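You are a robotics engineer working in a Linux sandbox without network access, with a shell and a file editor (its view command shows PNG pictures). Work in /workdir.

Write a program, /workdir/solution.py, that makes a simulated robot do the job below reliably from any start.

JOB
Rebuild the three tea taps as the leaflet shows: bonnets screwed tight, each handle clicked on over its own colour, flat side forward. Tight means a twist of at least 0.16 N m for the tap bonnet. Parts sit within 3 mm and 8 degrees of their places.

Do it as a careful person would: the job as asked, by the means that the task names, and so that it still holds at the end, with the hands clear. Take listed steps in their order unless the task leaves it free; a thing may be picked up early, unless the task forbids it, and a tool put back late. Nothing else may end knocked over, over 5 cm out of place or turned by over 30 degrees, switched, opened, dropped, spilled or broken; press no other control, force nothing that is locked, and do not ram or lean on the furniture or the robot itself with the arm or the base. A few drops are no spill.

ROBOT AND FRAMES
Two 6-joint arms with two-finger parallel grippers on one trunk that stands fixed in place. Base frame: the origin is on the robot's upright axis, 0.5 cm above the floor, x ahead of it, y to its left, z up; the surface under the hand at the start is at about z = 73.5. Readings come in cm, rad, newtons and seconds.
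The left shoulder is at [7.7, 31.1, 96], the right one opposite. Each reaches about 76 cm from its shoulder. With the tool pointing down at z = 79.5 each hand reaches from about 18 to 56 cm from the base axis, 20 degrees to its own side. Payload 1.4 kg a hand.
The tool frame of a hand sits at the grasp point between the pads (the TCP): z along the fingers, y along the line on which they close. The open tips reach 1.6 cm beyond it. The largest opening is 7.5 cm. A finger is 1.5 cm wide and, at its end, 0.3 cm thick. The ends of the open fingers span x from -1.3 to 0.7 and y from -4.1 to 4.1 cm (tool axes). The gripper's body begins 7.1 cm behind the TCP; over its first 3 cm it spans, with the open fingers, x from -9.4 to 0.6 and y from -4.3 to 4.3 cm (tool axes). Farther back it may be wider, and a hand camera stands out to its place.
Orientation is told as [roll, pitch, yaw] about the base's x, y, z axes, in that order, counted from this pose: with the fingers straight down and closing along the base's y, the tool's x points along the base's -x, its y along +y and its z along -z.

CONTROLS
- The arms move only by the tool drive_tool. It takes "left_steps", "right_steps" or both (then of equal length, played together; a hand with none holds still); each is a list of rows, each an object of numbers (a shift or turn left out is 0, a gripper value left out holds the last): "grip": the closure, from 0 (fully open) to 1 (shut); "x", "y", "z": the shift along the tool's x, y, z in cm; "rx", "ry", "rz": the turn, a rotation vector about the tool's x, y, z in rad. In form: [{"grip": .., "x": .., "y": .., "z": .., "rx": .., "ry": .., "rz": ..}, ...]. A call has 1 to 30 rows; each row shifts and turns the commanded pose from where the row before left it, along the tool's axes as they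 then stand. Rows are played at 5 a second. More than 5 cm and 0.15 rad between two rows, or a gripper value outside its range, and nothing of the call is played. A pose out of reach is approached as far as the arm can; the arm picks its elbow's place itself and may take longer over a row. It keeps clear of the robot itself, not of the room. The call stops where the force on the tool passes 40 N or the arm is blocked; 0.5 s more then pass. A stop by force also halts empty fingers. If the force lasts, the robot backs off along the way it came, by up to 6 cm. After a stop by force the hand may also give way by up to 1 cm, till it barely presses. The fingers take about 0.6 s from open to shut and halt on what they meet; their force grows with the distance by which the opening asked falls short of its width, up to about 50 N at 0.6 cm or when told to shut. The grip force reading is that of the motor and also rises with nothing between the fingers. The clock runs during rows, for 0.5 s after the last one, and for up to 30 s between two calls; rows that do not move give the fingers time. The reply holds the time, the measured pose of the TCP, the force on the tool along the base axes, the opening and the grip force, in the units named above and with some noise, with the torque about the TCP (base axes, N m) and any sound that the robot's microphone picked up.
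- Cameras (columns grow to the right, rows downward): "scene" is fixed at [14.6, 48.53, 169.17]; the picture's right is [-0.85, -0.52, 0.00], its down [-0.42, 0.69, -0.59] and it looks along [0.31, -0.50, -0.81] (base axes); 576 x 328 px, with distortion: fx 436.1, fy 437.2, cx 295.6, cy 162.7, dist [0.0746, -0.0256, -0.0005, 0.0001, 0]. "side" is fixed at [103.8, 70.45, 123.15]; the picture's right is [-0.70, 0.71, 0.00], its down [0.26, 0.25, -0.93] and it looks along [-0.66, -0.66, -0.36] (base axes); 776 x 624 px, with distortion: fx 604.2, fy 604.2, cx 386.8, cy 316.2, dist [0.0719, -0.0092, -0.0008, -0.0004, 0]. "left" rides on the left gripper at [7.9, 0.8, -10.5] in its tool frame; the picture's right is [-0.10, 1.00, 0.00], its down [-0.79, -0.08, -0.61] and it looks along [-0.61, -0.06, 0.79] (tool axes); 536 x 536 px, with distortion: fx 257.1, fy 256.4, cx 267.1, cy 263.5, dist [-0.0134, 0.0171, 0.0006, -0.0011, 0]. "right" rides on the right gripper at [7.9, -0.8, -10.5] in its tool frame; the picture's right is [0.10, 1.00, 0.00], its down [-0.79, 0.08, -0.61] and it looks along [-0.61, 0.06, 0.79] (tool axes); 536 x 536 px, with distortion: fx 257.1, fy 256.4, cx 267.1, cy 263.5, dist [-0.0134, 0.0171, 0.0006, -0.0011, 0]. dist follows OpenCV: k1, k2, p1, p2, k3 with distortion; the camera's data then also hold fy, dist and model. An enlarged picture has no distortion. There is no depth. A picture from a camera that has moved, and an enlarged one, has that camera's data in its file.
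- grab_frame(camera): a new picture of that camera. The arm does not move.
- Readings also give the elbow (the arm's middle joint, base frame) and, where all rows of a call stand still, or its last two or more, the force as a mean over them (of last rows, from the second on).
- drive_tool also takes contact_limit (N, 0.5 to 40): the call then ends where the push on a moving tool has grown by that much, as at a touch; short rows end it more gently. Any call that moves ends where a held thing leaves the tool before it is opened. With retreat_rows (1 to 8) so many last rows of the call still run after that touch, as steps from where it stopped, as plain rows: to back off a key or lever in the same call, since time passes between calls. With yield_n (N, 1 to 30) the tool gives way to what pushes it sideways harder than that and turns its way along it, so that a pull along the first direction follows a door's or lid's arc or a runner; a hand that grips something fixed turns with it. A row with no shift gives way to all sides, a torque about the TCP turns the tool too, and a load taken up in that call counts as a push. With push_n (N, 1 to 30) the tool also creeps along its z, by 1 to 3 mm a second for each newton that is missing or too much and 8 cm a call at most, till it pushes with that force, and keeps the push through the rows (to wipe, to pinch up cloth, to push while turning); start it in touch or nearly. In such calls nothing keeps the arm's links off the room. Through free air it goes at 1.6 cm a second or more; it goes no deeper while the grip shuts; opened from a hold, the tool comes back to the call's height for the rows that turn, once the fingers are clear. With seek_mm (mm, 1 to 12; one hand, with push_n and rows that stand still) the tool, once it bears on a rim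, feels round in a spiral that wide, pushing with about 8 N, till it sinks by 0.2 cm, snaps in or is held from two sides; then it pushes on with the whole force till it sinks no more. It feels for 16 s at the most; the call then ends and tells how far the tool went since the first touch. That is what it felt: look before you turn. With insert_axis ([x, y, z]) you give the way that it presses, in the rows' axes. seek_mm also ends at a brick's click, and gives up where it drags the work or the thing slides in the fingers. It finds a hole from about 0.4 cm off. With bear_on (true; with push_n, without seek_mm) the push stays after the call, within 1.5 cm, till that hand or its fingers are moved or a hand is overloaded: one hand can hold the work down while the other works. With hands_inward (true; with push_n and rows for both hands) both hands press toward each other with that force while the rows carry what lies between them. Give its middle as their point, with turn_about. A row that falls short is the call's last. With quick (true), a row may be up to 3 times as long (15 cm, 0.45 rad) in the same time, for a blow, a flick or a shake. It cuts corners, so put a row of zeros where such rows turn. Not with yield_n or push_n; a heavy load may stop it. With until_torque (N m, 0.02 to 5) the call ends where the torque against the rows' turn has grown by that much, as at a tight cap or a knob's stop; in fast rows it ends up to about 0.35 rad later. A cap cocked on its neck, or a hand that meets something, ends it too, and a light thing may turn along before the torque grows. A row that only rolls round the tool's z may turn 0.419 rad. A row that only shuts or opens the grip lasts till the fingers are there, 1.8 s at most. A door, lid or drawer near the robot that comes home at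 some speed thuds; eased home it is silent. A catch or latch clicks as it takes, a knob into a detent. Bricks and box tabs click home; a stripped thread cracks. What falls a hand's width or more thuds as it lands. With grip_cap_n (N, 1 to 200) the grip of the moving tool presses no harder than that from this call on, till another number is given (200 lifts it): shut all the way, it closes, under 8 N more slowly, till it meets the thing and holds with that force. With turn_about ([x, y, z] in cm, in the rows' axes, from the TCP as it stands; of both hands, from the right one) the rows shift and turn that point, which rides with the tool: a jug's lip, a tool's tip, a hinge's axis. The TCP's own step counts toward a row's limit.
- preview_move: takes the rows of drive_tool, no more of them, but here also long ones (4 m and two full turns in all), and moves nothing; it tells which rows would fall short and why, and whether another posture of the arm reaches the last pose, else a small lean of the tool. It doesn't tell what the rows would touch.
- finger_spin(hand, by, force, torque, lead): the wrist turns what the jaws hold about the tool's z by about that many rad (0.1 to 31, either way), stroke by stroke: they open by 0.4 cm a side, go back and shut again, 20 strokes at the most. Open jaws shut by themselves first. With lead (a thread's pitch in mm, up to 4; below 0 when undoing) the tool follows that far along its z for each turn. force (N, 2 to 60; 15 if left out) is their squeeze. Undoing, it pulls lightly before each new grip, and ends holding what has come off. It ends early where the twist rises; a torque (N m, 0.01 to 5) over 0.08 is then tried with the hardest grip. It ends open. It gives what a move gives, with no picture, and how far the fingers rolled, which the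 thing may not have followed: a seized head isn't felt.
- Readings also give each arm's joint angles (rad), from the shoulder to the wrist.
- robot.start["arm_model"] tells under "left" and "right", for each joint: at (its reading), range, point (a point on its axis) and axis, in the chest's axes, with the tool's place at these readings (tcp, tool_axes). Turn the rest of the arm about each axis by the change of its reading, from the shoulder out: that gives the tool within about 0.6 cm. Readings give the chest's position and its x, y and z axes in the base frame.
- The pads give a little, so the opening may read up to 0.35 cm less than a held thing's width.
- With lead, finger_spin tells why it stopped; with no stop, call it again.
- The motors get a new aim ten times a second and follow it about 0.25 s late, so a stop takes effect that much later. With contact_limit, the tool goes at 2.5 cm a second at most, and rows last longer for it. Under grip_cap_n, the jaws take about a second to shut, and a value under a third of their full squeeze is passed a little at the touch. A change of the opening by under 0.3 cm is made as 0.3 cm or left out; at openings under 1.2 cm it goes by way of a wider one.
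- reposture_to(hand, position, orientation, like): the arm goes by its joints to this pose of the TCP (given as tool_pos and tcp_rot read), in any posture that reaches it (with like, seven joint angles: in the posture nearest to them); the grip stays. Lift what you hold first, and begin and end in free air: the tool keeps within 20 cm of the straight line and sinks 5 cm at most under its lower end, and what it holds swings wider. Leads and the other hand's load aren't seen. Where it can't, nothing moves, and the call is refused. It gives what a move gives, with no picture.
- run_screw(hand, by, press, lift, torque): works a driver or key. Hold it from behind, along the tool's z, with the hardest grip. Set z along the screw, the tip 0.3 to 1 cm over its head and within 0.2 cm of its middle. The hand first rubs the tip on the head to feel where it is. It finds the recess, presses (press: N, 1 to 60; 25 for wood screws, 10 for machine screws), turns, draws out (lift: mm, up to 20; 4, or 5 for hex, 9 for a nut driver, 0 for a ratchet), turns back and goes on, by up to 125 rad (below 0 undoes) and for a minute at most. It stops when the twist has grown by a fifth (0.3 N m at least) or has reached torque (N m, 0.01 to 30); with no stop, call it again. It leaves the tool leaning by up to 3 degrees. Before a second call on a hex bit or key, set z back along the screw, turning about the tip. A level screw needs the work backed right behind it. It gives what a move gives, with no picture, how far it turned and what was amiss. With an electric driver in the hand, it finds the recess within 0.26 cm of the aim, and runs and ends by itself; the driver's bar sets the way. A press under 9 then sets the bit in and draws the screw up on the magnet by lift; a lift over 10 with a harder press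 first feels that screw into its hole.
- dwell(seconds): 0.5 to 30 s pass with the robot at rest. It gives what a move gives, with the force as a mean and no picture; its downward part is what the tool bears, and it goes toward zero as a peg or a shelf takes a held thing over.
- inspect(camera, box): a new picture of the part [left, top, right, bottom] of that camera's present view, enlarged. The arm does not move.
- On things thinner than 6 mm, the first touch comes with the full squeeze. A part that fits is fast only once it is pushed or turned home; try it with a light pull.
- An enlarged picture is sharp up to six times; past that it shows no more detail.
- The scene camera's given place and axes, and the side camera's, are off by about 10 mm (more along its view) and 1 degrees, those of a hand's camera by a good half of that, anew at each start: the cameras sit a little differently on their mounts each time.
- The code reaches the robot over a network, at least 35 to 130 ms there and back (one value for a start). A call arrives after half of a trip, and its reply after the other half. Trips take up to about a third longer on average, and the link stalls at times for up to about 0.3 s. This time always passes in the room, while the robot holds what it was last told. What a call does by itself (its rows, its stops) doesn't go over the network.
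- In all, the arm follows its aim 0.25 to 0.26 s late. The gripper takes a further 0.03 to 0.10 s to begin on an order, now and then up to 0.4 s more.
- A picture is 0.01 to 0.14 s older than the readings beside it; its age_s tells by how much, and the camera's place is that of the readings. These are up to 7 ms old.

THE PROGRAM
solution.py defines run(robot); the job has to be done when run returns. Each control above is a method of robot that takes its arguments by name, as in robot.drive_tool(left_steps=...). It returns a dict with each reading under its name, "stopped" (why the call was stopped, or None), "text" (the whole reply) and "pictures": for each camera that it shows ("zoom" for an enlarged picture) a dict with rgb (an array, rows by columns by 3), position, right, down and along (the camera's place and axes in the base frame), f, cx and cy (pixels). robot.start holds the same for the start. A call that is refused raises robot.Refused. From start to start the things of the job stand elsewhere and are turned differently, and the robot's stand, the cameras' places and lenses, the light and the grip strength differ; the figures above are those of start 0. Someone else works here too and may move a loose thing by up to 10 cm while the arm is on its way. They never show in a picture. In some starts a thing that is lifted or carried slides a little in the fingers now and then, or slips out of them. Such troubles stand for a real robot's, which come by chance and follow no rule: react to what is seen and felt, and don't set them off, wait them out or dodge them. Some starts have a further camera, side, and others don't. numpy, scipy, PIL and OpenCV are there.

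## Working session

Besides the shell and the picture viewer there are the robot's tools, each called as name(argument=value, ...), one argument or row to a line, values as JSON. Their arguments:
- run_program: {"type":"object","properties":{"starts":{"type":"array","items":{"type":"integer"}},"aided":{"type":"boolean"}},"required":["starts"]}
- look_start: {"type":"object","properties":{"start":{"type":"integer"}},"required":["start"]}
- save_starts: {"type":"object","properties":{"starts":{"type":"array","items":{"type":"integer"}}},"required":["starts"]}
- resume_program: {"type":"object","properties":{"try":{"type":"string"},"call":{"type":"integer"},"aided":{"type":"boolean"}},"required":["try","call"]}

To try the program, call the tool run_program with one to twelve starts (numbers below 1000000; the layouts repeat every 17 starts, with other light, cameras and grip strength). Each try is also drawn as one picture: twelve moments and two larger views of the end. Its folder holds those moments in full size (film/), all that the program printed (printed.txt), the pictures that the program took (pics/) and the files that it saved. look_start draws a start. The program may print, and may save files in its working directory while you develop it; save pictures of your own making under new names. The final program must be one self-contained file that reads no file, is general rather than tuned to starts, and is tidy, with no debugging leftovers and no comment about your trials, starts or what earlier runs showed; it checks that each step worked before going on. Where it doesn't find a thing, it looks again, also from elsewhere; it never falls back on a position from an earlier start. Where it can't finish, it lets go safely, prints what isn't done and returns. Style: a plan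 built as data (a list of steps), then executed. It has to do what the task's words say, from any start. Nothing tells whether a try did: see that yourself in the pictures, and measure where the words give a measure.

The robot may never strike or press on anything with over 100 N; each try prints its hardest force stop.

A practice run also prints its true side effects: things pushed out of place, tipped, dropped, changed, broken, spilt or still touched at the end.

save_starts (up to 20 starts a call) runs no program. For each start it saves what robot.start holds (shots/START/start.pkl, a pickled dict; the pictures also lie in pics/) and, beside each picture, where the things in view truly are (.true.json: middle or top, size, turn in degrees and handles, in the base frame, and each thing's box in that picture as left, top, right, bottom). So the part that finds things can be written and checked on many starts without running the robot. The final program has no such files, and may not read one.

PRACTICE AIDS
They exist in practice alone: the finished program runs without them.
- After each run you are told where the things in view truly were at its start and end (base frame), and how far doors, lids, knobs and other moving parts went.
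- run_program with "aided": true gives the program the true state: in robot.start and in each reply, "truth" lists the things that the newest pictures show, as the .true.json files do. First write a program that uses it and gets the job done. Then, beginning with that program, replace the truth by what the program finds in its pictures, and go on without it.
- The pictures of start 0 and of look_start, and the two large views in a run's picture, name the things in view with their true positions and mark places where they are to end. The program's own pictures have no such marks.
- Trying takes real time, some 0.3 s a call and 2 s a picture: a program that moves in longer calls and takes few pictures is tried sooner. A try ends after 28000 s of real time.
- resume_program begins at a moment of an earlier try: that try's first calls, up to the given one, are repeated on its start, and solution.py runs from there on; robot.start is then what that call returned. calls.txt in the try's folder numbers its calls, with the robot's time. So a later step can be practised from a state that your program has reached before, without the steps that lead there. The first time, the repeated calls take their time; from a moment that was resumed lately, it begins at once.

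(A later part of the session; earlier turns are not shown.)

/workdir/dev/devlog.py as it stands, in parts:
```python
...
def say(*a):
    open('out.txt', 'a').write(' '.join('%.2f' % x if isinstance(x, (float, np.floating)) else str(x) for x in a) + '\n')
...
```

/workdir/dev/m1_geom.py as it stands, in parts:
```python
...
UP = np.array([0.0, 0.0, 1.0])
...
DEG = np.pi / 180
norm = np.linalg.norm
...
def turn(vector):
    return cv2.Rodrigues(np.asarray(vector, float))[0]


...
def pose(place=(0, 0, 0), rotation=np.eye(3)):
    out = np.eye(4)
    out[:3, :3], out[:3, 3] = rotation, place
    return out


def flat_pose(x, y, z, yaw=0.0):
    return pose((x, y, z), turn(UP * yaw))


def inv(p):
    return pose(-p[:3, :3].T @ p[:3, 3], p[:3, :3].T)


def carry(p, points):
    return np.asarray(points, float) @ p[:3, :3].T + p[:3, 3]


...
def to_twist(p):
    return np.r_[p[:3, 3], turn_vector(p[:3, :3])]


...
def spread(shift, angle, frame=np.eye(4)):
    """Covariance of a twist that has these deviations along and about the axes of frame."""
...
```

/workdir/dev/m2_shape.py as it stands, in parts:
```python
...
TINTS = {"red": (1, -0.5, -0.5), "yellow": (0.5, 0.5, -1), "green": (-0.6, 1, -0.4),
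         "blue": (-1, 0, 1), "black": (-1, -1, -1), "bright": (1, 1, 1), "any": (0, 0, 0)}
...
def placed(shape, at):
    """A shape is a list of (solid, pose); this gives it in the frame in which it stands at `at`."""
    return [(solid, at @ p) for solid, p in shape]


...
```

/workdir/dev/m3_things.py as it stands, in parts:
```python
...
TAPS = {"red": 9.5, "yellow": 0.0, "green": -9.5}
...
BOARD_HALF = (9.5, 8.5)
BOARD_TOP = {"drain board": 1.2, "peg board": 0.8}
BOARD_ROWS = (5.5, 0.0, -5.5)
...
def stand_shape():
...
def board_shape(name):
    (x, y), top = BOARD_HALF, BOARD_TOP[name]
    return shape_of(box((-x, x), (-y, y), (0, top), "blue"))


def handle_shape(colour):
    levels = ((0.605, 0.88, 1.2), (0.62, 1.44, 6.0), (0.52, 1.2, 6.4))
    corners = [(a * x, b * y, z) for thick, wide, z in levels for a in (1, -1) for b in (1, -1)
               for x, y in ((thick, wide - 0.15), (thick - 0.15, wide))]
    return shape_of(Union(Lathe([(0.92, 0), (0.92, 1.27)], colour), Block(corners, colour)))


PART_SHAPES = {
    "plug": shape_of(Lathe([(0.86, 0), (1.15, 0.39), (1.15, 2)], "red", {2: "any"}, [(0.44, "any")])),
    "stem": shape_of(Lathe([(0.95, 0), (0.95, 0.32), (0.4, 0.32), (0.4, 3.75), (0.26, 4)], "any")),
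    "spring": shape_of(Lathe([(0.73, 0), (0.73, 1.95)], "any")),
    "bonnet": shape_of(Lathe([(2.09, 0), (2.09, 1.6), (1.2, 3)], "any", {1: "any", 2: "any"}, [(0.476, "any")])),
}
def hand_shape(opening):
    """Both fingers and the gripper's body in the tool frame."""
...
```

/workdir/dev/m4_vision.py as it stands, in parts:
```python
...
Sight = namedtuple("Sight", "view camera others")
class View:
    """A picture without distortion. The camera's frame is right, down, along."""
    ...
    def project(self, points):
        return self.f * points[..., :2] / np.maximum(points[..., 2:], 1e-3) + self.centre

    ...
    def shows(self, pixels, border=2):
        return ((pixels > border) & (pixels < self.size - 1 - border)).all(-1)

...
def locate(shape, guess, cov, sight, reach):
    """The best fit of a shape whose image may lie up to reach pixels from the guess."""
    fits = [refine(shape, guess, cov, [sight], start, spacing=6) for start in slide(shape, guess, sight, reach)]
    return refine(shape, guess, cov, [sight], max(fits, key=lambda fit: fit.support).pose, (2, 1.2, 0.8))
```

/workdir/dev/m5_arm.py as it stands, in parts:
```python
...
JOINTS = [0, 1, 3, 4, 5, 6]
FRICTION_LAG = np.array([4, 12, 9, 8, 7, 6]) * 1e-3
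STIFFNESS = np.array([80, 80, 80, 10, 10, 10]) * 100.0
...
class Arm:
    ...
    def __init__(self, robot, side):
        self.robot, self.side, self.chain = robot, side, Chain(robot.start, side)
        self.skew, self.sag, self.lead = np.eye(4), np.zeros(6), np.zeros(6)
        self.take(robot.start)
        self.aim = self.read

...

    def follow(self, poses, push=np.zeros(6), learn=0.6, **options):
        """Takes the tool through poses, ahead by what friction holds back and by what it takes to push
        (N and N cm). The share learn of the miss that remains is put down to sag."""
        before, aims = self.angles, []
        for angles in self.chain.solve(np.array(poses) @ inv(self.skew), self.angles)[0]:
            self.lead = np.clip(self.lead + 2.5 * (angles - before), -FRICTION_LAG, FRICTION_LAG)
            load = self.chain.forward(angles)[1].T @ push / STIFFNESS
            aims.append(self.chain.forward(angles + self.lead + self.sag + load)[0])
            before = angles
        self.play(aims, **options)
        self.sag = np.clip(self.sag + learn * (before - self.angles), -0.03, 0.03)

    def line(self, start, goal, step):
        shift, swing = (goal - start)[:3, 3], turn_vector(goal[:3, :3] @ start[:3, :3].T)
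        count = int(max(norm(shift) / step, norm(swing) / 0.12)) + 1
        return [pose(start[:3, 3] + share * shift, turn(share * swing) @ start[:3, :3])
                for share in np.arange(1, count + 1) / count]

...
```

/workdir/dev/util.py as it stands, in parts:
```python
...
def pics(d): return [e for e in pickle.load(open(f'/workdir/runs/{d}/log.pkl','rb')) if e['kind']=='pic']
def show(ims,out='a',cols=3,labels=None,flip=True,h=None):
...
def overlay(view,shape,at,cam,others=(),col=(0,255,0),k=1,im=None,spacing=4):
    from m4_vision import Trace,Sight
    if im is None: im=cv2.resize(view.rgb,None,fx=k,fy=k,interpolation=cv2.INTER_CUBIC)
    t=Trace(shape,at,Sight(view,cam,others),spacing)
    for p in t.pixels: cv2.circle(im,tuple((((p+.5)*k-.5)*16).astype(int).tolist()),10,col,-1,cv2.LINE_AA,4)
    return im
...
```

```bash
cd /workdir && cat runs/008_start0/out.txt; grep -E "settle|down" runs/008_start3/out.txt | cut -c1-110
```

```text
margin [0.2]
margin [0.67]
margin [0.19]
margin [0.67]
settle [-0.1  -0.17 -1.56] [ 0.3   0.73 -2.36] [-0.7   0.43  0.64] [-1.2  -0.17  0.14]
   down [ 0.8  -0.17  1.14] [ 0.09  0.08 -0.06] sag [-0.44  1.09 -4.08 -3.13  3.91  0.98]
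settle [-0.32  0.94 -2.85] [ 0.08  0.14 -0.15] [ 1.98 -1.86  2.95] [-0.72 -0.36  1.85]
   down [-0.22  1.34 -0.55] [-0.08  0.08 -0.16] sag [-0.26  3.59 -5.62 -1.04  1.74  0.92]
settle [-1.52  1.11 -3.69] [ 0.68 -0.39  1.31] [ 1.28 -1.39  1.31] [ 0.48 -0.49  0.91]
   down [-1.12  0.31  0.11] [-0.05  0.08 -0.11] sag [-1.29  2.35 -3.64 -2.2   1.68  0.7 ]
settle [-0.54  3.09 -2.57] [ 1.56 -0.01  0.83] [ 1.56 -2.51  2.03] [-0.34  0.39  0.13]
   down [ 0.06  0.39 -1.07] [-0.   -0.04 -0.01] sag [ 0.81  1.87 -5.69  3.15 -2.54  0.22]
settle [ 0.2   0.08 -3.72] [-0.6  -0.32  0.68] [-0.4  -0.12  1.08] [-0.4   0.58  1.48]
   down [ 0.6  -0.02 -0.12] [ 0.06 -0.21 -0.11] sag [ 1.21  2.25 -8.14  5.6  -0.68 -0.84]
settle [-1.17 -0.62 -0.83] [ 2.43 -1.12  0.97] [-0.07 -0.22  0.17] [-0.57 -0.42 -0.03]
   down [-0.67  1.08 -0.43] [-0.12  0.31 -0.27] sag [-0.13  0.03 -4.95  4.26 -0.59 -0.81]
settle [-0.35  1.83 -1.89] [ 0.35 -1.87  1.51] [1.55 0.13 1.01] [-0.75 -0.57  0.51]
   down [-0.95  1.03 -0.39] [-0.08  0.31 -0.16] sag [ 0.43  0.87 -3.74  0.63  0.06  0.4 ]
settle [-1.77 -1.54 -0.91] [ 0.13  0.26 -0.61] [ 0.33 -0.14 -0.41] [ 0.23 -0.34  0.69]
   down [0.53 1.16 0.29] [-0.29 -0.32 -0.01] sag [-1.03 -0.02 -5.25  3.77 -1.13 -0.7 ]
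z 77.60 [35.91  0.23 77.51] [-1.5  1.   1.8]
z 77.20 [35.81  0.19 77.06] [-1.   0.8  0. ]
z 76.80 [35.84  0.05 76.81] [ 0.2  0.5 -0.2]
z 76.40 [36.16 -0.11 76.52] [ 0.1 -0.4  0.4]
z 76.00 [35.99  0.06 76.04] [-0.9  0.2  1.2]
z 75.60 [35.97  0.02 75.61] [-0.2  0.4  0.8]
z 75.20 [35.95  0.   75.26] [ 0.2 -0.7  0.4]
z 74.80 [36.05  0.07 75.01] [-0.4  0.3  5.6]
z 74.40 [36.03  0.06 74.99] [-2.3  2.1  5.7]
push (0, 0, -3) [-0.8  0.   0.1] [-0.11 -0.    0.  ] [-0.8  0.5  7. ] [ 0.    0.04 -0.01]
push (0, 0, -6) [ 0.   1.3 -0.6] [-0.02  0.17 -0.05] [-1.7  1.8  9.4] [-0.01 -0.04  0.01]
push (0, 0, -9) [-1.5  0.3 -0.4] [0.05 0.23 0.1 ] [-0.2  1.1  9.3] [ 0.02 -0.04  0.05]
push (0, 0, -12) [-1.2  1.3 -0.9] [-0.07  0.29  0.1 ] [-0.8  1.2 12.6] [ 0.01 -0.01 -0.01]
push (2, 2, -12) [ 0.4  2.6 -0.9] [-0.45  0.34 -0.1 ] [-3.4 -0.5 14.3] [0.   0.01 0.01]
push (4, 4, -12) [ 0.9  3.  -0.9] [-0.56  0.34 -0.1 ] [-4.6 -1.9 11.5] [-0.06 -0.01  0.01]
push (0, 0, -12) [-1.8  0.3 -0.6] [0.05 0.52 0.1 ] [-0.1  2.6 11.7] [-0.02 -0.03 -0.03]
push (-2, -2, -12) [-3.  -0.6 -0.5] [0.22 0.52 0.1 ] [ 2.7  2.8 11.6] [0.03 0.   0.04]
push (-4, -4, -12) [-3.4 -1.1 -0.5] [0.38 0.52 0.21] [ 3.3  4.6 12.3] [ 0.08 -0.06  0.01]
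push (0, 0, -12) [-0.2  2.1 -0.7] [-0.11  0.11  0.  ] [ 0.1  0.3 12.6] [0.   0.02 0.01]
push (3, -3, -12) [ 0.4  0.7 -0.2] [-0.05 -0.11 -0.1 ] [-3.7  4.4 10. ] [0.04 0.01 0.01]
push (-3, 3, -12) [-2.1  3.9 -1.3] [-0.05  0.86  0.26] [ 2.1 -4.   9.6] [-0.06 -0.08  0.01]
push (0, 0, -6) [-0.7  0.3 -0.1] [-0.    0.11 -0.  ] [-1.2  1.7  5.3] [-0.02 -0.04  0.  ]
push (0, 0, 0) [ 1.6 -1.3  1.4] [ 0.09 -0.46 -0.05] [-0.9  1.1 -0.7] [-0.02 -0.03 -0.01]
   !! 81 82.70 stopped in row 10 (left hand): the force on the tool changed by as much as was asked; the commanded pose now lies on the row's line, as far along as the tool got ["stopped in row 10 (left hand): the force on the tool changed by as much as was asked; the commanded pose now lies on the row's line, as far along as the tool got"]
contact [36.64 -0.59 75.02] [0.  0.7 2.5] urn about the tool's z of: [2.094, -1.92]
chest position: [0.0, 0.0, 96.0]
chest axes: [[1.0, 0.0, 0.0], [0.0, 1.0, 0.0], [0.0, 0.0, 1.0]]
stopped in row 10 (left hand): the force on the tool changed by as much as was asked; the commanded pose now lies on the row's line, as far along as the tool got
up3 [36.28 -0.23 77.28] [-0.7  0.3 -1. ]
settle [-0.4  -0.47 -0.76] [ 1.2   0.63 -1.66] [-0.7  -0.47 -0.26] [-1.    1.63 -0.96]
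   down [ 0.4  -0.17  3.14] [ 0.05 -0.21  0.1 ] sag [ 0.13 -2.03 -2.74 -0.21 -1.39 -1.44]
settle [-1.22  1.04 -2.95] [ 1.28 -1.46  2.55] [ 0.98 -0.76  0.55] [-0.32  0.74  1.65]
   down [-0.12  0.14 -0.65] [-0.13  0.31  0.1 ] sag [ 0.36 -2.86  2.38 -6.1  -1.38 -0.57]
settle [-1.32  0.51 -2.99] [-1.32  2.41 -1.19] [-0.12 -0.79  1.31] [ 2.48 -1.59  1.71]
   down [-0.62  0.21 -0.19] [ 0.04 -0.1  -0.16] sag [ 0.31 -1.74 -3.95  0.54 -0.91  0.71]
settle [-0.54  0.49 -0.07] [ 0.76 -0.41  1.03] [ 0.46 -1.31  0.83] [ 0.76 -0.91  0.73]
   down [-0.64  0.59 -0.27] [0.22 0.02 0.1 ] sag [ 0.17  0.76 -2.95  1.63  0.5   0.97]
settle [-0.9   2.18 -3.42] [-2.1   1.08 -1.22] [ 0.1  -0.72  0.18] [ 1.1  -1.42  0.78]
   down [ 1.9  -0.62  1.38] [-0.05 -0.38 -0.11] sag [ 0.06 -3.95 -0.93  0.7  -1.65 -0.74]
settle [-0.77 -0.52 -0.63] [ 0.73 -0.02  0.37] [ 0.33 -0.72  1.27] [ 0.13 -0.12  0.97]
   down [-0.47  0.28  0.47] [-0.12  0.02 -0.01] sag [-1.18 -1.05  0.65 -1.78 -1.78 -0.49]
settle [-1.85  0.73 -2.59] [-0.15  0.33  0.01] [ 0.55 -0.67  0.51] [0.25 1.03 0.51]
   down [ 0.45 -1.17  1.81] [-0.01 -0.32 -0.27] sag [-1.57  0.72 -1.58 -1.17 -2.04 -2.3 ]
settle [-0.07  1.06 -1.71] [ 0.63 -0.24  0.99] [0.93 0.26 0.79] [-0.27  0.86 -0.51]
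   down [-1.77  0.36 -1.41] [-0.    0.19 -0.01] sag [ 0.75 -2.22 -0.03 -6.69 -0.98 -4.07]
```

```bash
cd /workdir && cat >> dev/util.py <<'EOF'
def log(d):
    L=pickle.load(open(glob.glob(f'/workdir/runs/{d}')[0]+'/log.pkl','rb'))
    return L
def rgb(e):
    r=e['pic']['rgb'];return r if r.ndim==3 else cv2.imdecode(r,1)
def view(e):
    from m4_vision import View
    return View({**e['pic'],'rgb':rgb(e)})
def scatter(sets,out='a',S=400,cols=3):
    ims=[]
    for pts,lim in sets:
        im=np.full((S,S,3),255,np.uint8);cv2.line(im,(0,S//2),(S,S//2),(180,)*3);cv2.line(im,(S//2,0),(S//2,S),(180,)*3);cv2.line(im,(0,S),(S,0),(220,)*3);cv2.rectangle(im,(0,0),(S-1,S-1),(0,0,0))
        for P,c in zip(pts,[(0,0,255),(255,0,0),(0,160,0),(0,0,0)]):
            for x,y in P: cv2.circle(im,(int(S/2+x/lim*S/2),int(S/2-y/lim*S/2)),2,c,-1)
        cv2.putText(im,'+-%g'%lim,(3,14),0,.4,(0,0,0));ims.append(im)
    show(ims,out,cols,flip=False)
EOF
cat > t.py <<'EOF'
import sys;sys.path.insert(0,'dev')
from util import *
S=[[] for j in range(6)]
for d in(0,3,11):
    L=log(f'008_start{d}');M=[e for e in L if e['kind']=='move' and e['side']=='left']
    n=[i for i,e in enumerate(M) if e['read'][2,3]<77.2][0];M=M[3:n]
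    q=np.array([e['q'] for e in M])*1e3;a=np.array([e['qa'] for e in M])*1e3
    for j in range(6): S[j].append(np.c_[a[1:,j]-q[:-1,j],np.diff(q[:,j])].clip(-99,99))
    print(np.diff([e['r']['time'] for e in M]))
scatter([(s,30) for s in S])
EOF
OMP_NUM_THREADS=1 python3 t.py
```

```text
[0.9 0.8 1.  0.8 1.4 0.9 0.8 0.8 0.9 1.4 0.8 0.9 0.8 0.8 1.5 1.  0.9 0.8 0.8 1.5 0.8 0.8 0.9 0.8 1.4 1.1 0.8 0.9 0.8 1.4 1.  0.9 1.  0.9 1.4 1.  0.8 0.9 0.8 1.5 0.8]
[0.8 0.8 0.8 0.8 1.3 0.8 0.8 0.8 0.8 1.4 0.8 0.7 0.8 0.8 1.6 1.  0.8 0.8 0.7 1.4 0.8 0.8 0.8 0.8 1.4 0.9 0.8 0.8 0.8 1.4 1.  0.8 0.8 0.9 1.4 1.  0.8 0.8 0.8 1.4 0.7 0.8]
[0.8 0.8 0.8 0.8 1.4 0.7 0.8 0.7 0.8 1.4 0.7 0.8 0.8 0.7 1.4 0.9 0.8 0.8 0.7 1.4 0.8 0.8 0.8 0.8 1.3 1.  0.7 0.9 0.9 1.5 1.  0.8 0.7 0.8 1.3 1.  0.8 0.7 0.9 1.3 0.8]
```

View /workdir/tmp/a.png

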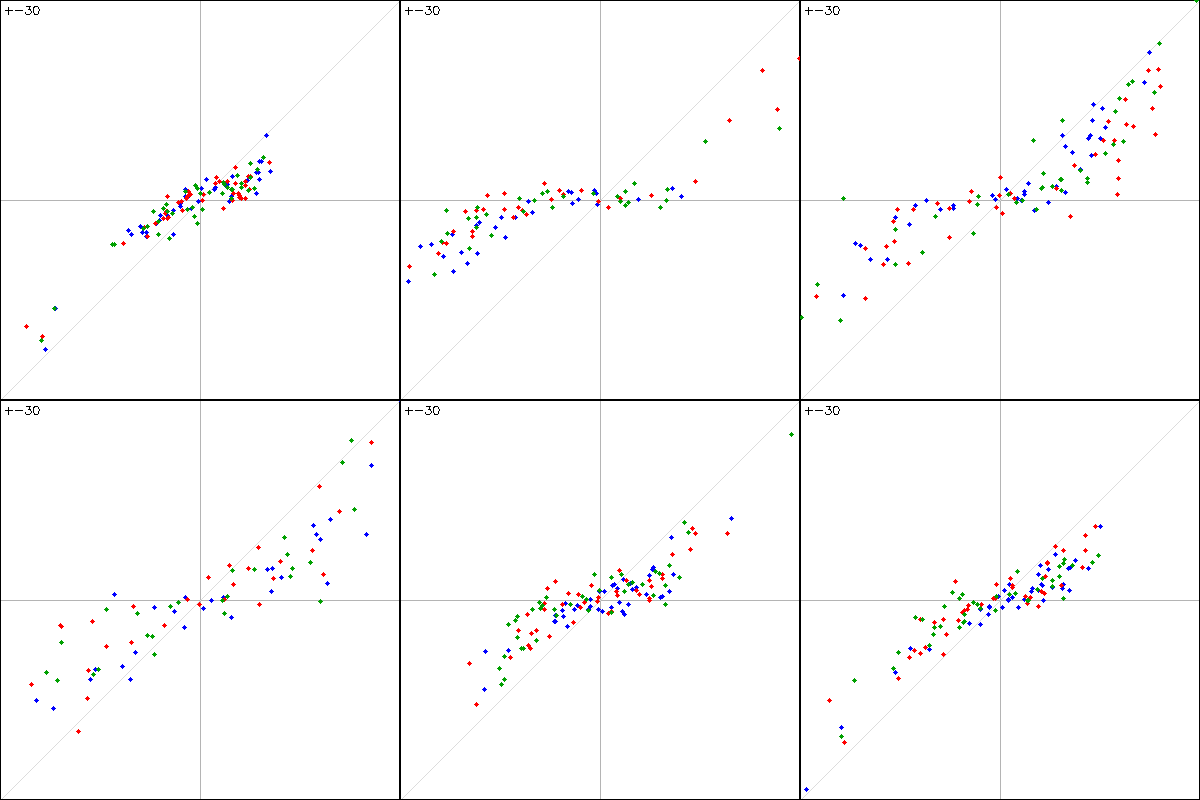

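```bash
cd /workdir && python3 - <<'EOF'
import re
p='dev/m5_arm.py';s=open(p).read()
s=s.replace("FRICTION_LAG = np.array([4, 12, 9, 8, 7, 6]) * 1e-3","FRICTION_LAG = np.array([4, 13, 8, 8, 7, 6]) * 1e-3")
s=s.replace("self.skew, self.sag, self.lead = np.eye(4), np.zeros(6), np.zeros(6)","self.skew, self.sag = np.eye(4), np.zeros(6)")
s=s.replace("before, aims = self.angles, []","before, trend, aims = self.angles, 0, []")
s=s.replace("self.lead = np.clip(self.lead + 2.5 * (angles - before), -FRICTION_LAG, FRICTION_LAG)","trend = np.clip(trend + (angles - before) / 0.0025, -2, 2)")
s=s.replace("angles + self.lead + self.sag + load","angles + FRICTION_LAG * np.tanh(trend) + self.sag + load").replace("learn=0.6","learn=0.3")
open(p,'w').write(s)
EOF
cat > t.py <<'EOF'
import sys;sys.path.insert(0,'dev')
from util import *
P=pics('006_start0')
for i in(0,1,3,4): print({k:v for k,v in P[i]['pic'].items() if k!='rgb'},P[i]['pic']['rgb'].shape,P[i]['box'])
ims=[]
for d in(0,3,11):
    L=[e for e in log(f'008_start{d}') if e['kind']=='pic']
    ims+=[rgb(L[i]) for i in(0,2,4,5)]
print(L[0]['text'],L[2]['truth'][:2],len(L[2]['truth']),{t['name'] for e in L for t in e['truth']})
show(ims,cols=4,h=380)
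EOF
OMP_NUM_THREADS=1 python3 t.py; grep -o "dict_keys.*" runs/002_start0/printed.txt | head -1
```

```text
{'position': array([ 34.79,  22.1 , 102.59]), 'right': array([ 0.101,  0.995, -0.004]), 'down': array([ 0.784, -0.077,  0.616]), 'along': array([ 0.613, -0.066, -0.787]), 'f': 257.9, 'cx': 266.1, 'cy': 264.1, 'age_s': 0.096} (536, 536, 3) [0, 0, 536, 536]
{'position': array([ 34.79,  22.1 , 102.59]), 'right': array([ 0.101,  0.995, -0.004]), 'down': array([ 0.784, -0.077,  0.616]), 'along': array([ 0.613, -0.066, -0.787]), 'f': 1021.4, 'cx': 323.4, 'cy': 573.8, 'age_s': 0.069} (536, 536, 3) [np.float64(186.57921393286497), np.float64(120.7799455082644), np.float64(320.57921393286495), np.float64(254.7799455082644)]
{'position': array([42.11, 22.59, 95.25]), 'right': array([0.256, 0.967, 0.011]), 'down': array([ 0.654, -0.182,  0.734]), 'along': array([ 0.711, -0.181, -0.679]), 'f': 257.9, 'cx': 266.1, 'cy': 264.1, 'age_s': 0.076} (536, 536, 3) [0, 0, 536, 536]
{'position': array([42.11, 22.59, 95.25]), 'right': array([0.256, 0.967, 0.011]), 'down': array([ 0.654, -0.182,  0.734]), 'along': array([ 0.711, -0.181, -0.679]), 'f': 765.0, 'cx': 302.0, 'cy': 564.3, 'age_s': 0.082} (536, 536, 3) [np.float64(166.56250816122076), np.float64(75.48170331238241), np.float64(345.22917482788745), np.float64(254.14836997904905)]
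1.00 times; it has an f, cx and cy of its own [{'name': 'rubber seat plug', 'centre': [54.9, 26.5, 77.0], 'size': [2.3, 2.3, 2.0], 'yaw': -97.0, 'tilt': 0, 'foot_top_z': [76.0, 78.0]}, {'name': 'white stem', 'centre': [60.9, 25.8, 77.6], 'size': [1.9, 1.9, 4.8], 'yaw': -97.0, 'tilt': 0, 'foot_top_z': [75.3, 80.0]}] 16 {'blue drain board', 'blue peg board', 'yellow tap handle', 'rubber seat plug', 'white stem', 'tap bonnet', 'steel spring', 'red tap handle', 'green tap handle'}
dict_keys(['stopped', 'text', '1.65 times; it has an f, cx and cy of its own', 'truth', 'pictures'])
```

View /workdir/tmp/a.png

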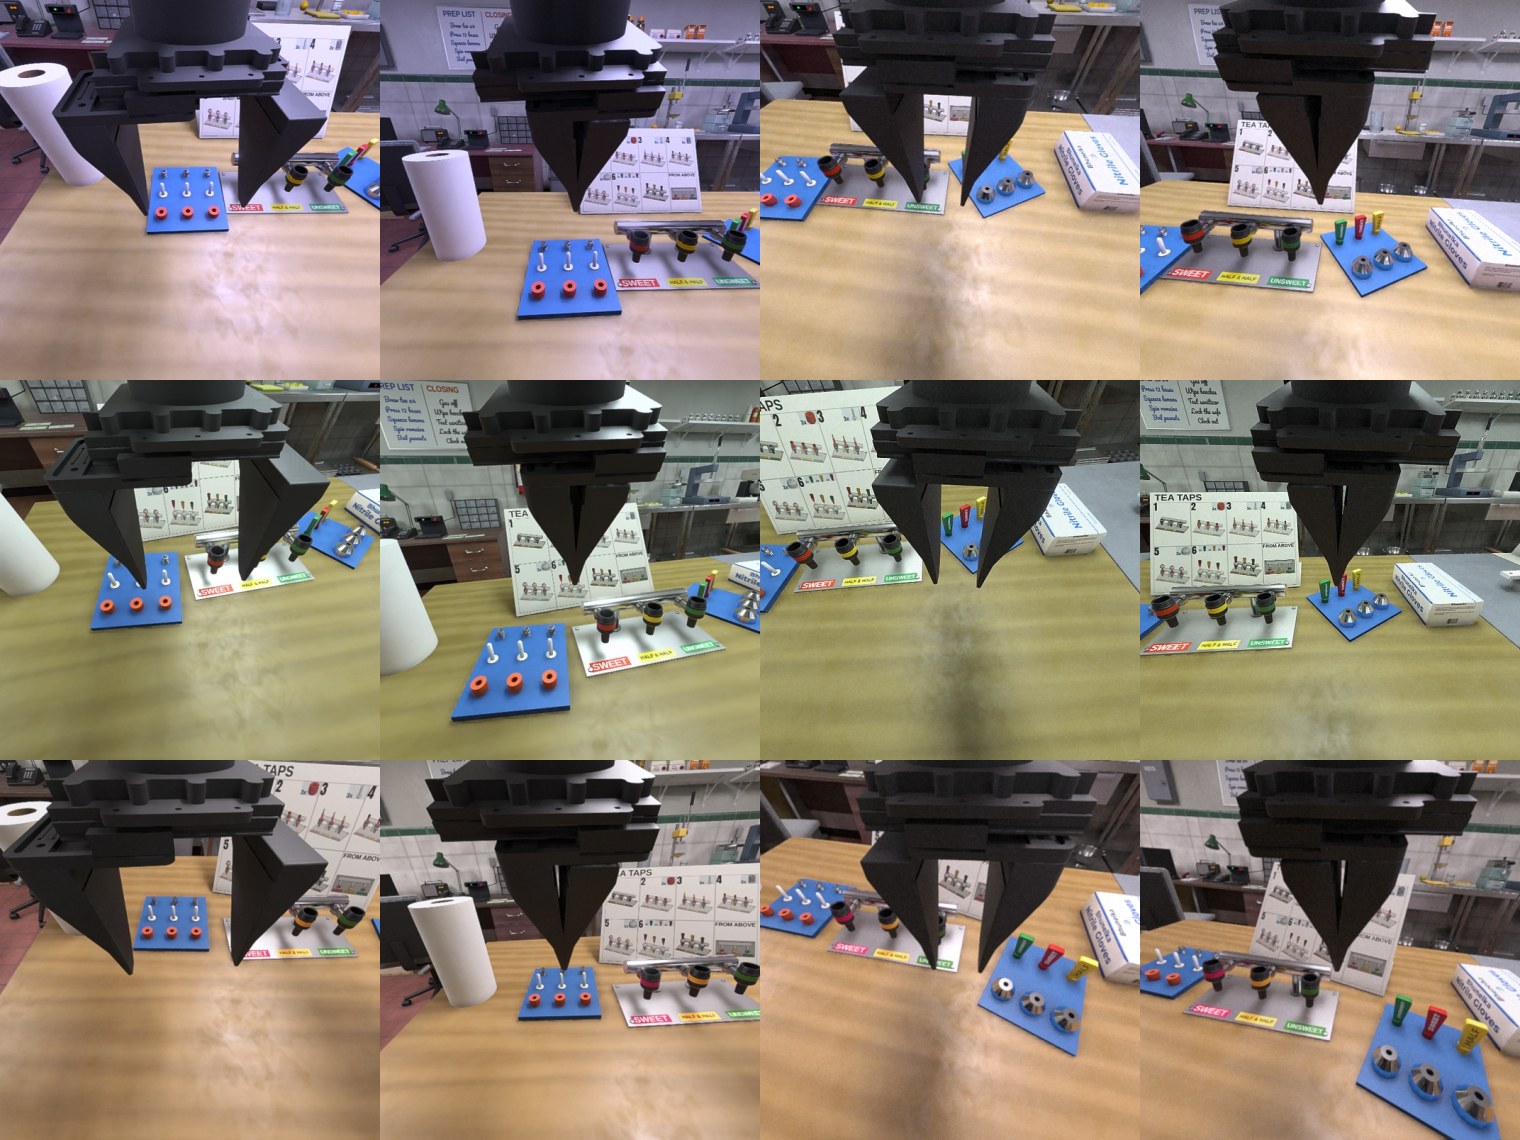

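```bash
cd /workdir && cat > t.py <<'EOF'
import sys;sys.path.insert(0,'dev')
from util import *
import json
for s in range(17):
    T={}
    for f in glob.glob(f'shots/{s}/pics/*.true.json'):
        for t in json.load(open(f))['things']: T[(t['name'],tuple(t['centre']))]=t
    T=list(T.values());O=[t for t in T if not any(k in t['name'] for k in('plug','stem','spring','bonnet','handle','board'))]
    P=[t for t in T if any(k in t['name'] for k in('plug','stem','spring','bonnet','handle'))]
    print(s,[(o['name'][:12],o['centre'][:2],round(min(np.linalg.norm(np.subtract(p['centre'],o['centre'])[:2]) for p in P)-5.6,1)) for o in O])
EOF
python3 t.py
```

```text
0 [('kitchen roll', [60.6, 46.2], np.float64(15.7))]
1 []
2 [('kitchen roll', [62.8, 43.0], np.float64(9.7))]
3 [('kitchen roll', [53.5, 54.5], np.float64(14.2))]
4 []
5 [('kitchen roll', [55.3, 48.6], np.float64(10.6))]
6 [('kitchen roll', [55.3, 50.3], np.float64(9.0))]
7 [('kitchen roll', [57.8, 52.2], np.float64(16.1))]
8 [('kitchen roll', [55.2, 49.3], np.float64(11.2))]
9 [('kitchen roll', [57.8, 49.1], np.float64(12.9))]
10 []
11 []
12 [('kitchen roll', [58.8, 47.5], np.float64(9.5))]
13 [('kitchen roll', [62.3, 45.3], np.float64(9.6))]
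14 [('kitchen roll', [55.6, 54.0], np.float64(8.8))]
15 [('kitchen roll', [56.7, 49.9], np.float64(8.7))]
16 [('kitchen roll', [58.3, 50.9], np.float64(10.5))]
```

```bash
cd /workdir/dev && cat >> m4_vision.py <<'EOF'


def chroma(rgb):
    """Colour apart from brightness."""
    return (rgb - rgb.mean(-1, keepdims=True)) / (rgb.mean(-1, keepdims=True) + 25)


def match_pattern(sight, pattern, z, yaws, best=3):
    """Level poses at which a flat pattern of (xs, ys, tint) patches best matches the picture."""
    cells = np.moveaxis(np.mgrid[15:90:0.5, -65:65:0.5, z:z + 1:2][..., 0], 0, -1)
    pixels = sight.view.project(carry(inv(sight.camera), cells))
    seen = chroma(cv2.remap(sight.view.smooth, pixels.astype(np.float32), None, cv2.INTER_LINEAR))
    inside = sight.view.shows(pixels)
    seen[~inside] = np.median(seen[inside], axis=0)
    spots, scores = np.moveaxis(np.mgrid[-18:18.1:0.5, -18:18.1:0.5], 0, -1), []
    for yaw in yaws:
        x, y = np.moveaxis(spots @ turn(UP * yaw)[:2, :2], -1, 0)
        mask, model = np.zeros(x.shape, bool), np.zeros(x.shape + (3,))
        for xs, ys, tint in pattern:
            within = (xs[0] < x) & (x < xs[1]) & (ys[0] < y) & (y < ys[1])
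            mask[within], model[within] = True, TINTS[tint]
        model[mask] -= model[mask].mean(0)
        agreement = sum(cv2.filter2D(seen[..., k], -1, model[..., k]) for k in range(3)) / norm(model)
        variance = cv2.filter2D(seen ** 2, -1, mask * 1.0) - cv2.filter2D(seen, -1, mask * 1.0) ** 2 / mask.sum()
        scores.append(agreement / np.sqrt(variance.sum(-1) + 0.01 * mask.sum()))
    scores, found = np.array(scores), []
    for _ in range(best):
        k, i, j = np.unravel_index(scores.argmax(), scores.shape)
        found.append(flat_pose(*cells[i, j], yaws[k]))
        say('   pattern', scores.max(), cells[i, j], yaws[k] / DEG)  #dev
        scores[:, norm(cells - cells[i, j], axis=-1) < 5] = -1
    return found
EOF
cat >> m3_things.py <<'EOF'


def board_pattern():
    x, y = BOARD_HALF
    return [((-x - 3, x + 3), (-y - 3, y + 3), "any"), ((-x, x), (-y, y), "blue")]


def stand_pattern():
    labels = [((-4, -2), (y - 3.8, y + 3.8), colour) for colour, y in TAPS.items()]
    return [((-4.2, 0), (-14.3, 14.3), "any"), *labels]
EOF
cd .. && cat > t.py <<'EOF'
import sys,time;sys.path.insert(0,'dev')
from util import *
import m4_vision
from m4_vision import *
m4_vision.say=print
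STOCK={'drain board':{'plug':-6,'stem':0,'spring':6},'peg board':{'bonnet':-5,'handle':4.5}}
PART_SHAPES['handle']=handle_shape('any')
ims=[]
for d in(0,3,11):
  L=[e for e in log(f'008_start{d}') if e['kind']=='pic']
  for o,name in((0,'drain board'),(3,'peg board')):
    e=L[o];v=view(e);M0=inv(e['read'])@v.stated
    for e in L[o:o+2]:
        f=locate(hand_shape(e['w']),np.eye(4),spread((.35,.35,.7),.4*DEG,M0),Sight(view(e),M0,()),30);print(d,name,'w',e['w'],to_twist(f.pose)*[1,1,1,57,57,57],round(f.support,2),f.count)
    M=inv(f.pose)@M0
    e=L[o+2];v=view(e);s=Sight(v,e['read']@M,placed(hand_shape(0),e['read']));t=time.time()
    shape=board_shape(name)+[x for k,px in STOCK[name].items() for y in BOARD_ROWS for x in placed(PART_SHAPES[k],pose((px,y,BOARD_TOP[name])))]
    G=match_pattern(s,board_pattern(),73.5+1,np.arange(-45,45,5)*DEG,2);print('t',time.time()-t)
    F=[]
    for k in range(4):
        g=G[0]@flat_pose(0,0,-1,k*np.pi/2);F.append(locate(shape,g,spread((1,1,1),(0,0,.1))+spread(.5,3*DEG,inv(g)@e['read']),s,10))
    print([round(f.support,2) for f in F],time.time()-t);f=max(F,key=lambda f:f.support);im=overlay(v,shape,f.pose,s.camera,s.others);print(f.pose[:3,3],f.pose[:3,2])
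    F=[]
    for g in match_pattern(s,stand_pattern(),74,np.arange(-45,46,5)*DEG,2):
        g=g@pose((0,0,-.5));F.append(locate(stand_shape(),g,spread((1,1,1),(0,0,.1))+spread(.5,3*DEG,inv(g)@e['read']),s,10))
    print([round(f.support,2) for f in F],time.time()-t);f=max(F,key=lambda f:f.support);print(f.pose[:3,3],f.pose[:3,2])
    ims.append(overlay(v,stand_shape(),f.pose,s.camera,s.others,im=im)[:300])
show(ims,cols=2)
EOF
OMP_NUM_THREADS=1 python3 t.py
```

```text
0 drain board w 7.5 [-0.316 -0.213  0.331 -0.14  -0.112 -0.124] 0.85 124
0 drain board w 3.04 [-0.23  -0.211  0.177 -0.223 -0.12  -0.184] 0.87 132
   pattern 0.7469544509531665 [49.5 20.5 74.5] 0.0
   pattern 0.4556349974938972 [55.5 20.5 74.5] 0.0
t 0.24438738822937012
[0.74, 0.39, 0.5, 0.4] 0.5582094192504883
[50.771 20.589 72.334] [ 0.03  -0.052  0.998]
   pattern 0.6550305592463461 [47.5 -1.5 74. ] -5.0
   pattern 0.40270985102665996 [56.5 -7.  74. ] -5.0
[0.66, 0.21] 1.0613923072814941
[49.037 -2.657 71.347] [ 0.031 -0.049  0.998]
0 peg board w 7.5 [-0.044  0.742 -0.818 -0.141 -0.003 -0.378] 0.83 144
0 peg board w 2.94 [ 0.069  0.706 -1.008 -0.225 -0.184 -0.474] 0.71 157
   pattern 0.7144552306500097 [ 55.5 -29.   74.5] 29.999999999999996
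   pattern 0.45324741077646974 [ 51.  -31.5  74.5] 29.999999999999996
t 0.24366450309753418
[0.73, 0.26, 0.28, 0.25] 0.5706844329833984
[ 57.621 -29.249  72.119] [0.034 0.003 0.999]
   pattern 0.6625205027642991 [49. -4. 74.] 0.0
   pattern 0.4315909442445054 [61.5 -3.5 74. ] -20.0
[0.66, 0.16] 1.0846693515777588
[49.538 -3.53  72.461] [0.039 0.002 0.999]
3 drain board w 7.49 [-0.532 -0.152 -0.303  0.068 -0.108 -0.072] 0.81 134
3 drain board w 3.04 [-0.496 -0.148 -0.368  0.048 -0.256 -0.072] 0.79 140
   pattern 0.7357751205887125 [47.5 29.5 74.5] 0.0
   pattern 0.5546470368825595 [ 58.  -20.   74.5] 40.0
t 0.24595093727111816
[0.76, 0.37, 0.53, 0.36] 0.574833869934082
[48.096 29.799 72.934] [ 0.036 -0.021  0.999]
   pattern 0.6446487039237873 [49.   4.5 74. ] 5.0
   pattern 0.40160188122486057 [84.5 39.  74. ] -45.0
[0.63, 0.1] 1.0779104232788086
[49.418  4.31  72.479] [ 0.039 -0.02   0.999]
3 peg board w 7.49 [-0.357 -0.435 -0.309  0.01  -0.133  0.238] 0.85 136
3 peg board w 3.04 [-0.289 -0.435 -0.419  0.007 -0.26   0.221] 0.85 138
   pattern 0.6829287942255455 [ 64.  -23.5  74.5] 40.0
   pattern 0.48430608560850014 [ 69.5 -19.5  74.5] -45.0
t 0.2461235523223877
[0.71, 0.32, 0.31, 0.26] 0.5609450340270996
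[ 63.822 -23.543  74.672] [-0.03   0.043  0.999]
   pattern 0.6719561893688918 [50.5  2.5 74. ] 10.0
   pattern 0.424359855269015 [60.5 10.5 74. ] 10.0
[0.67, 0.22] 1.0683445930480957
[50.42   3.246 73.246] [-0.023  0.044  0.999]
11 drain board w 7.49 [ 0.174  0.665 -0.768 -0.342 -0.478 -0.054] 0.86 146
11 drain board w 3.04 [ 0.223  0.661 -0.838 -0.394 -0.487 -0.119] 0.82 150
   pattern 0.6520035834870379 [61.5 20.5 74.5] -5.0
   pattern 0.4850796622496033 [68.5 20.  74.5] -5.0
t 0.2506072521209717
[0.75, 0.47, 0.54, 0.46] 0.5582549571990967
[60.666 20.444 74.664] [-0.002  0.003  1.   ]
   pattern 0.6425089516506565 [52.  -7.5 74. ] -5.0
   pattern 0.4411175203683965 [ 58. -11.  74.] -45.0
[0.66, 0.24] 1.0733840465545654
[50.974 -6.184 74.851] [-0.001  0.003  1.   ]
11 peg board w 7.49 [ 0.491 -0.525 -0.963  0.611  0.224 -0.491] 0.84 152
11 peg board w 3.01 [ 0.599 -0.532 -1.158  0.448  0.036 -0.6  ] 0.76 156
   pattern 0.6913348800886883 [ 45.  -35.   74.5] -25.0
   pattern 0.5433976869296313 [72.5 30.5 74.5] 0.0
t 0.2540884017944336
[0.69, 0.25, 0.25, 0.24] 0.5897676944732666
[ 44.701 -34.938  74.465] [-0.024 -0.042  0.999]
   pattern 0.6758575470307351 [53.5 -4.  74. ] -5.0
   pattern 0.4398253791930287 [75.5 10.5 74. ] 45.0
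[0.62, 0.19] 1.0707073211669922
[51.321 -5.114 75.961] [-0.019 -0.042  0.999]
```

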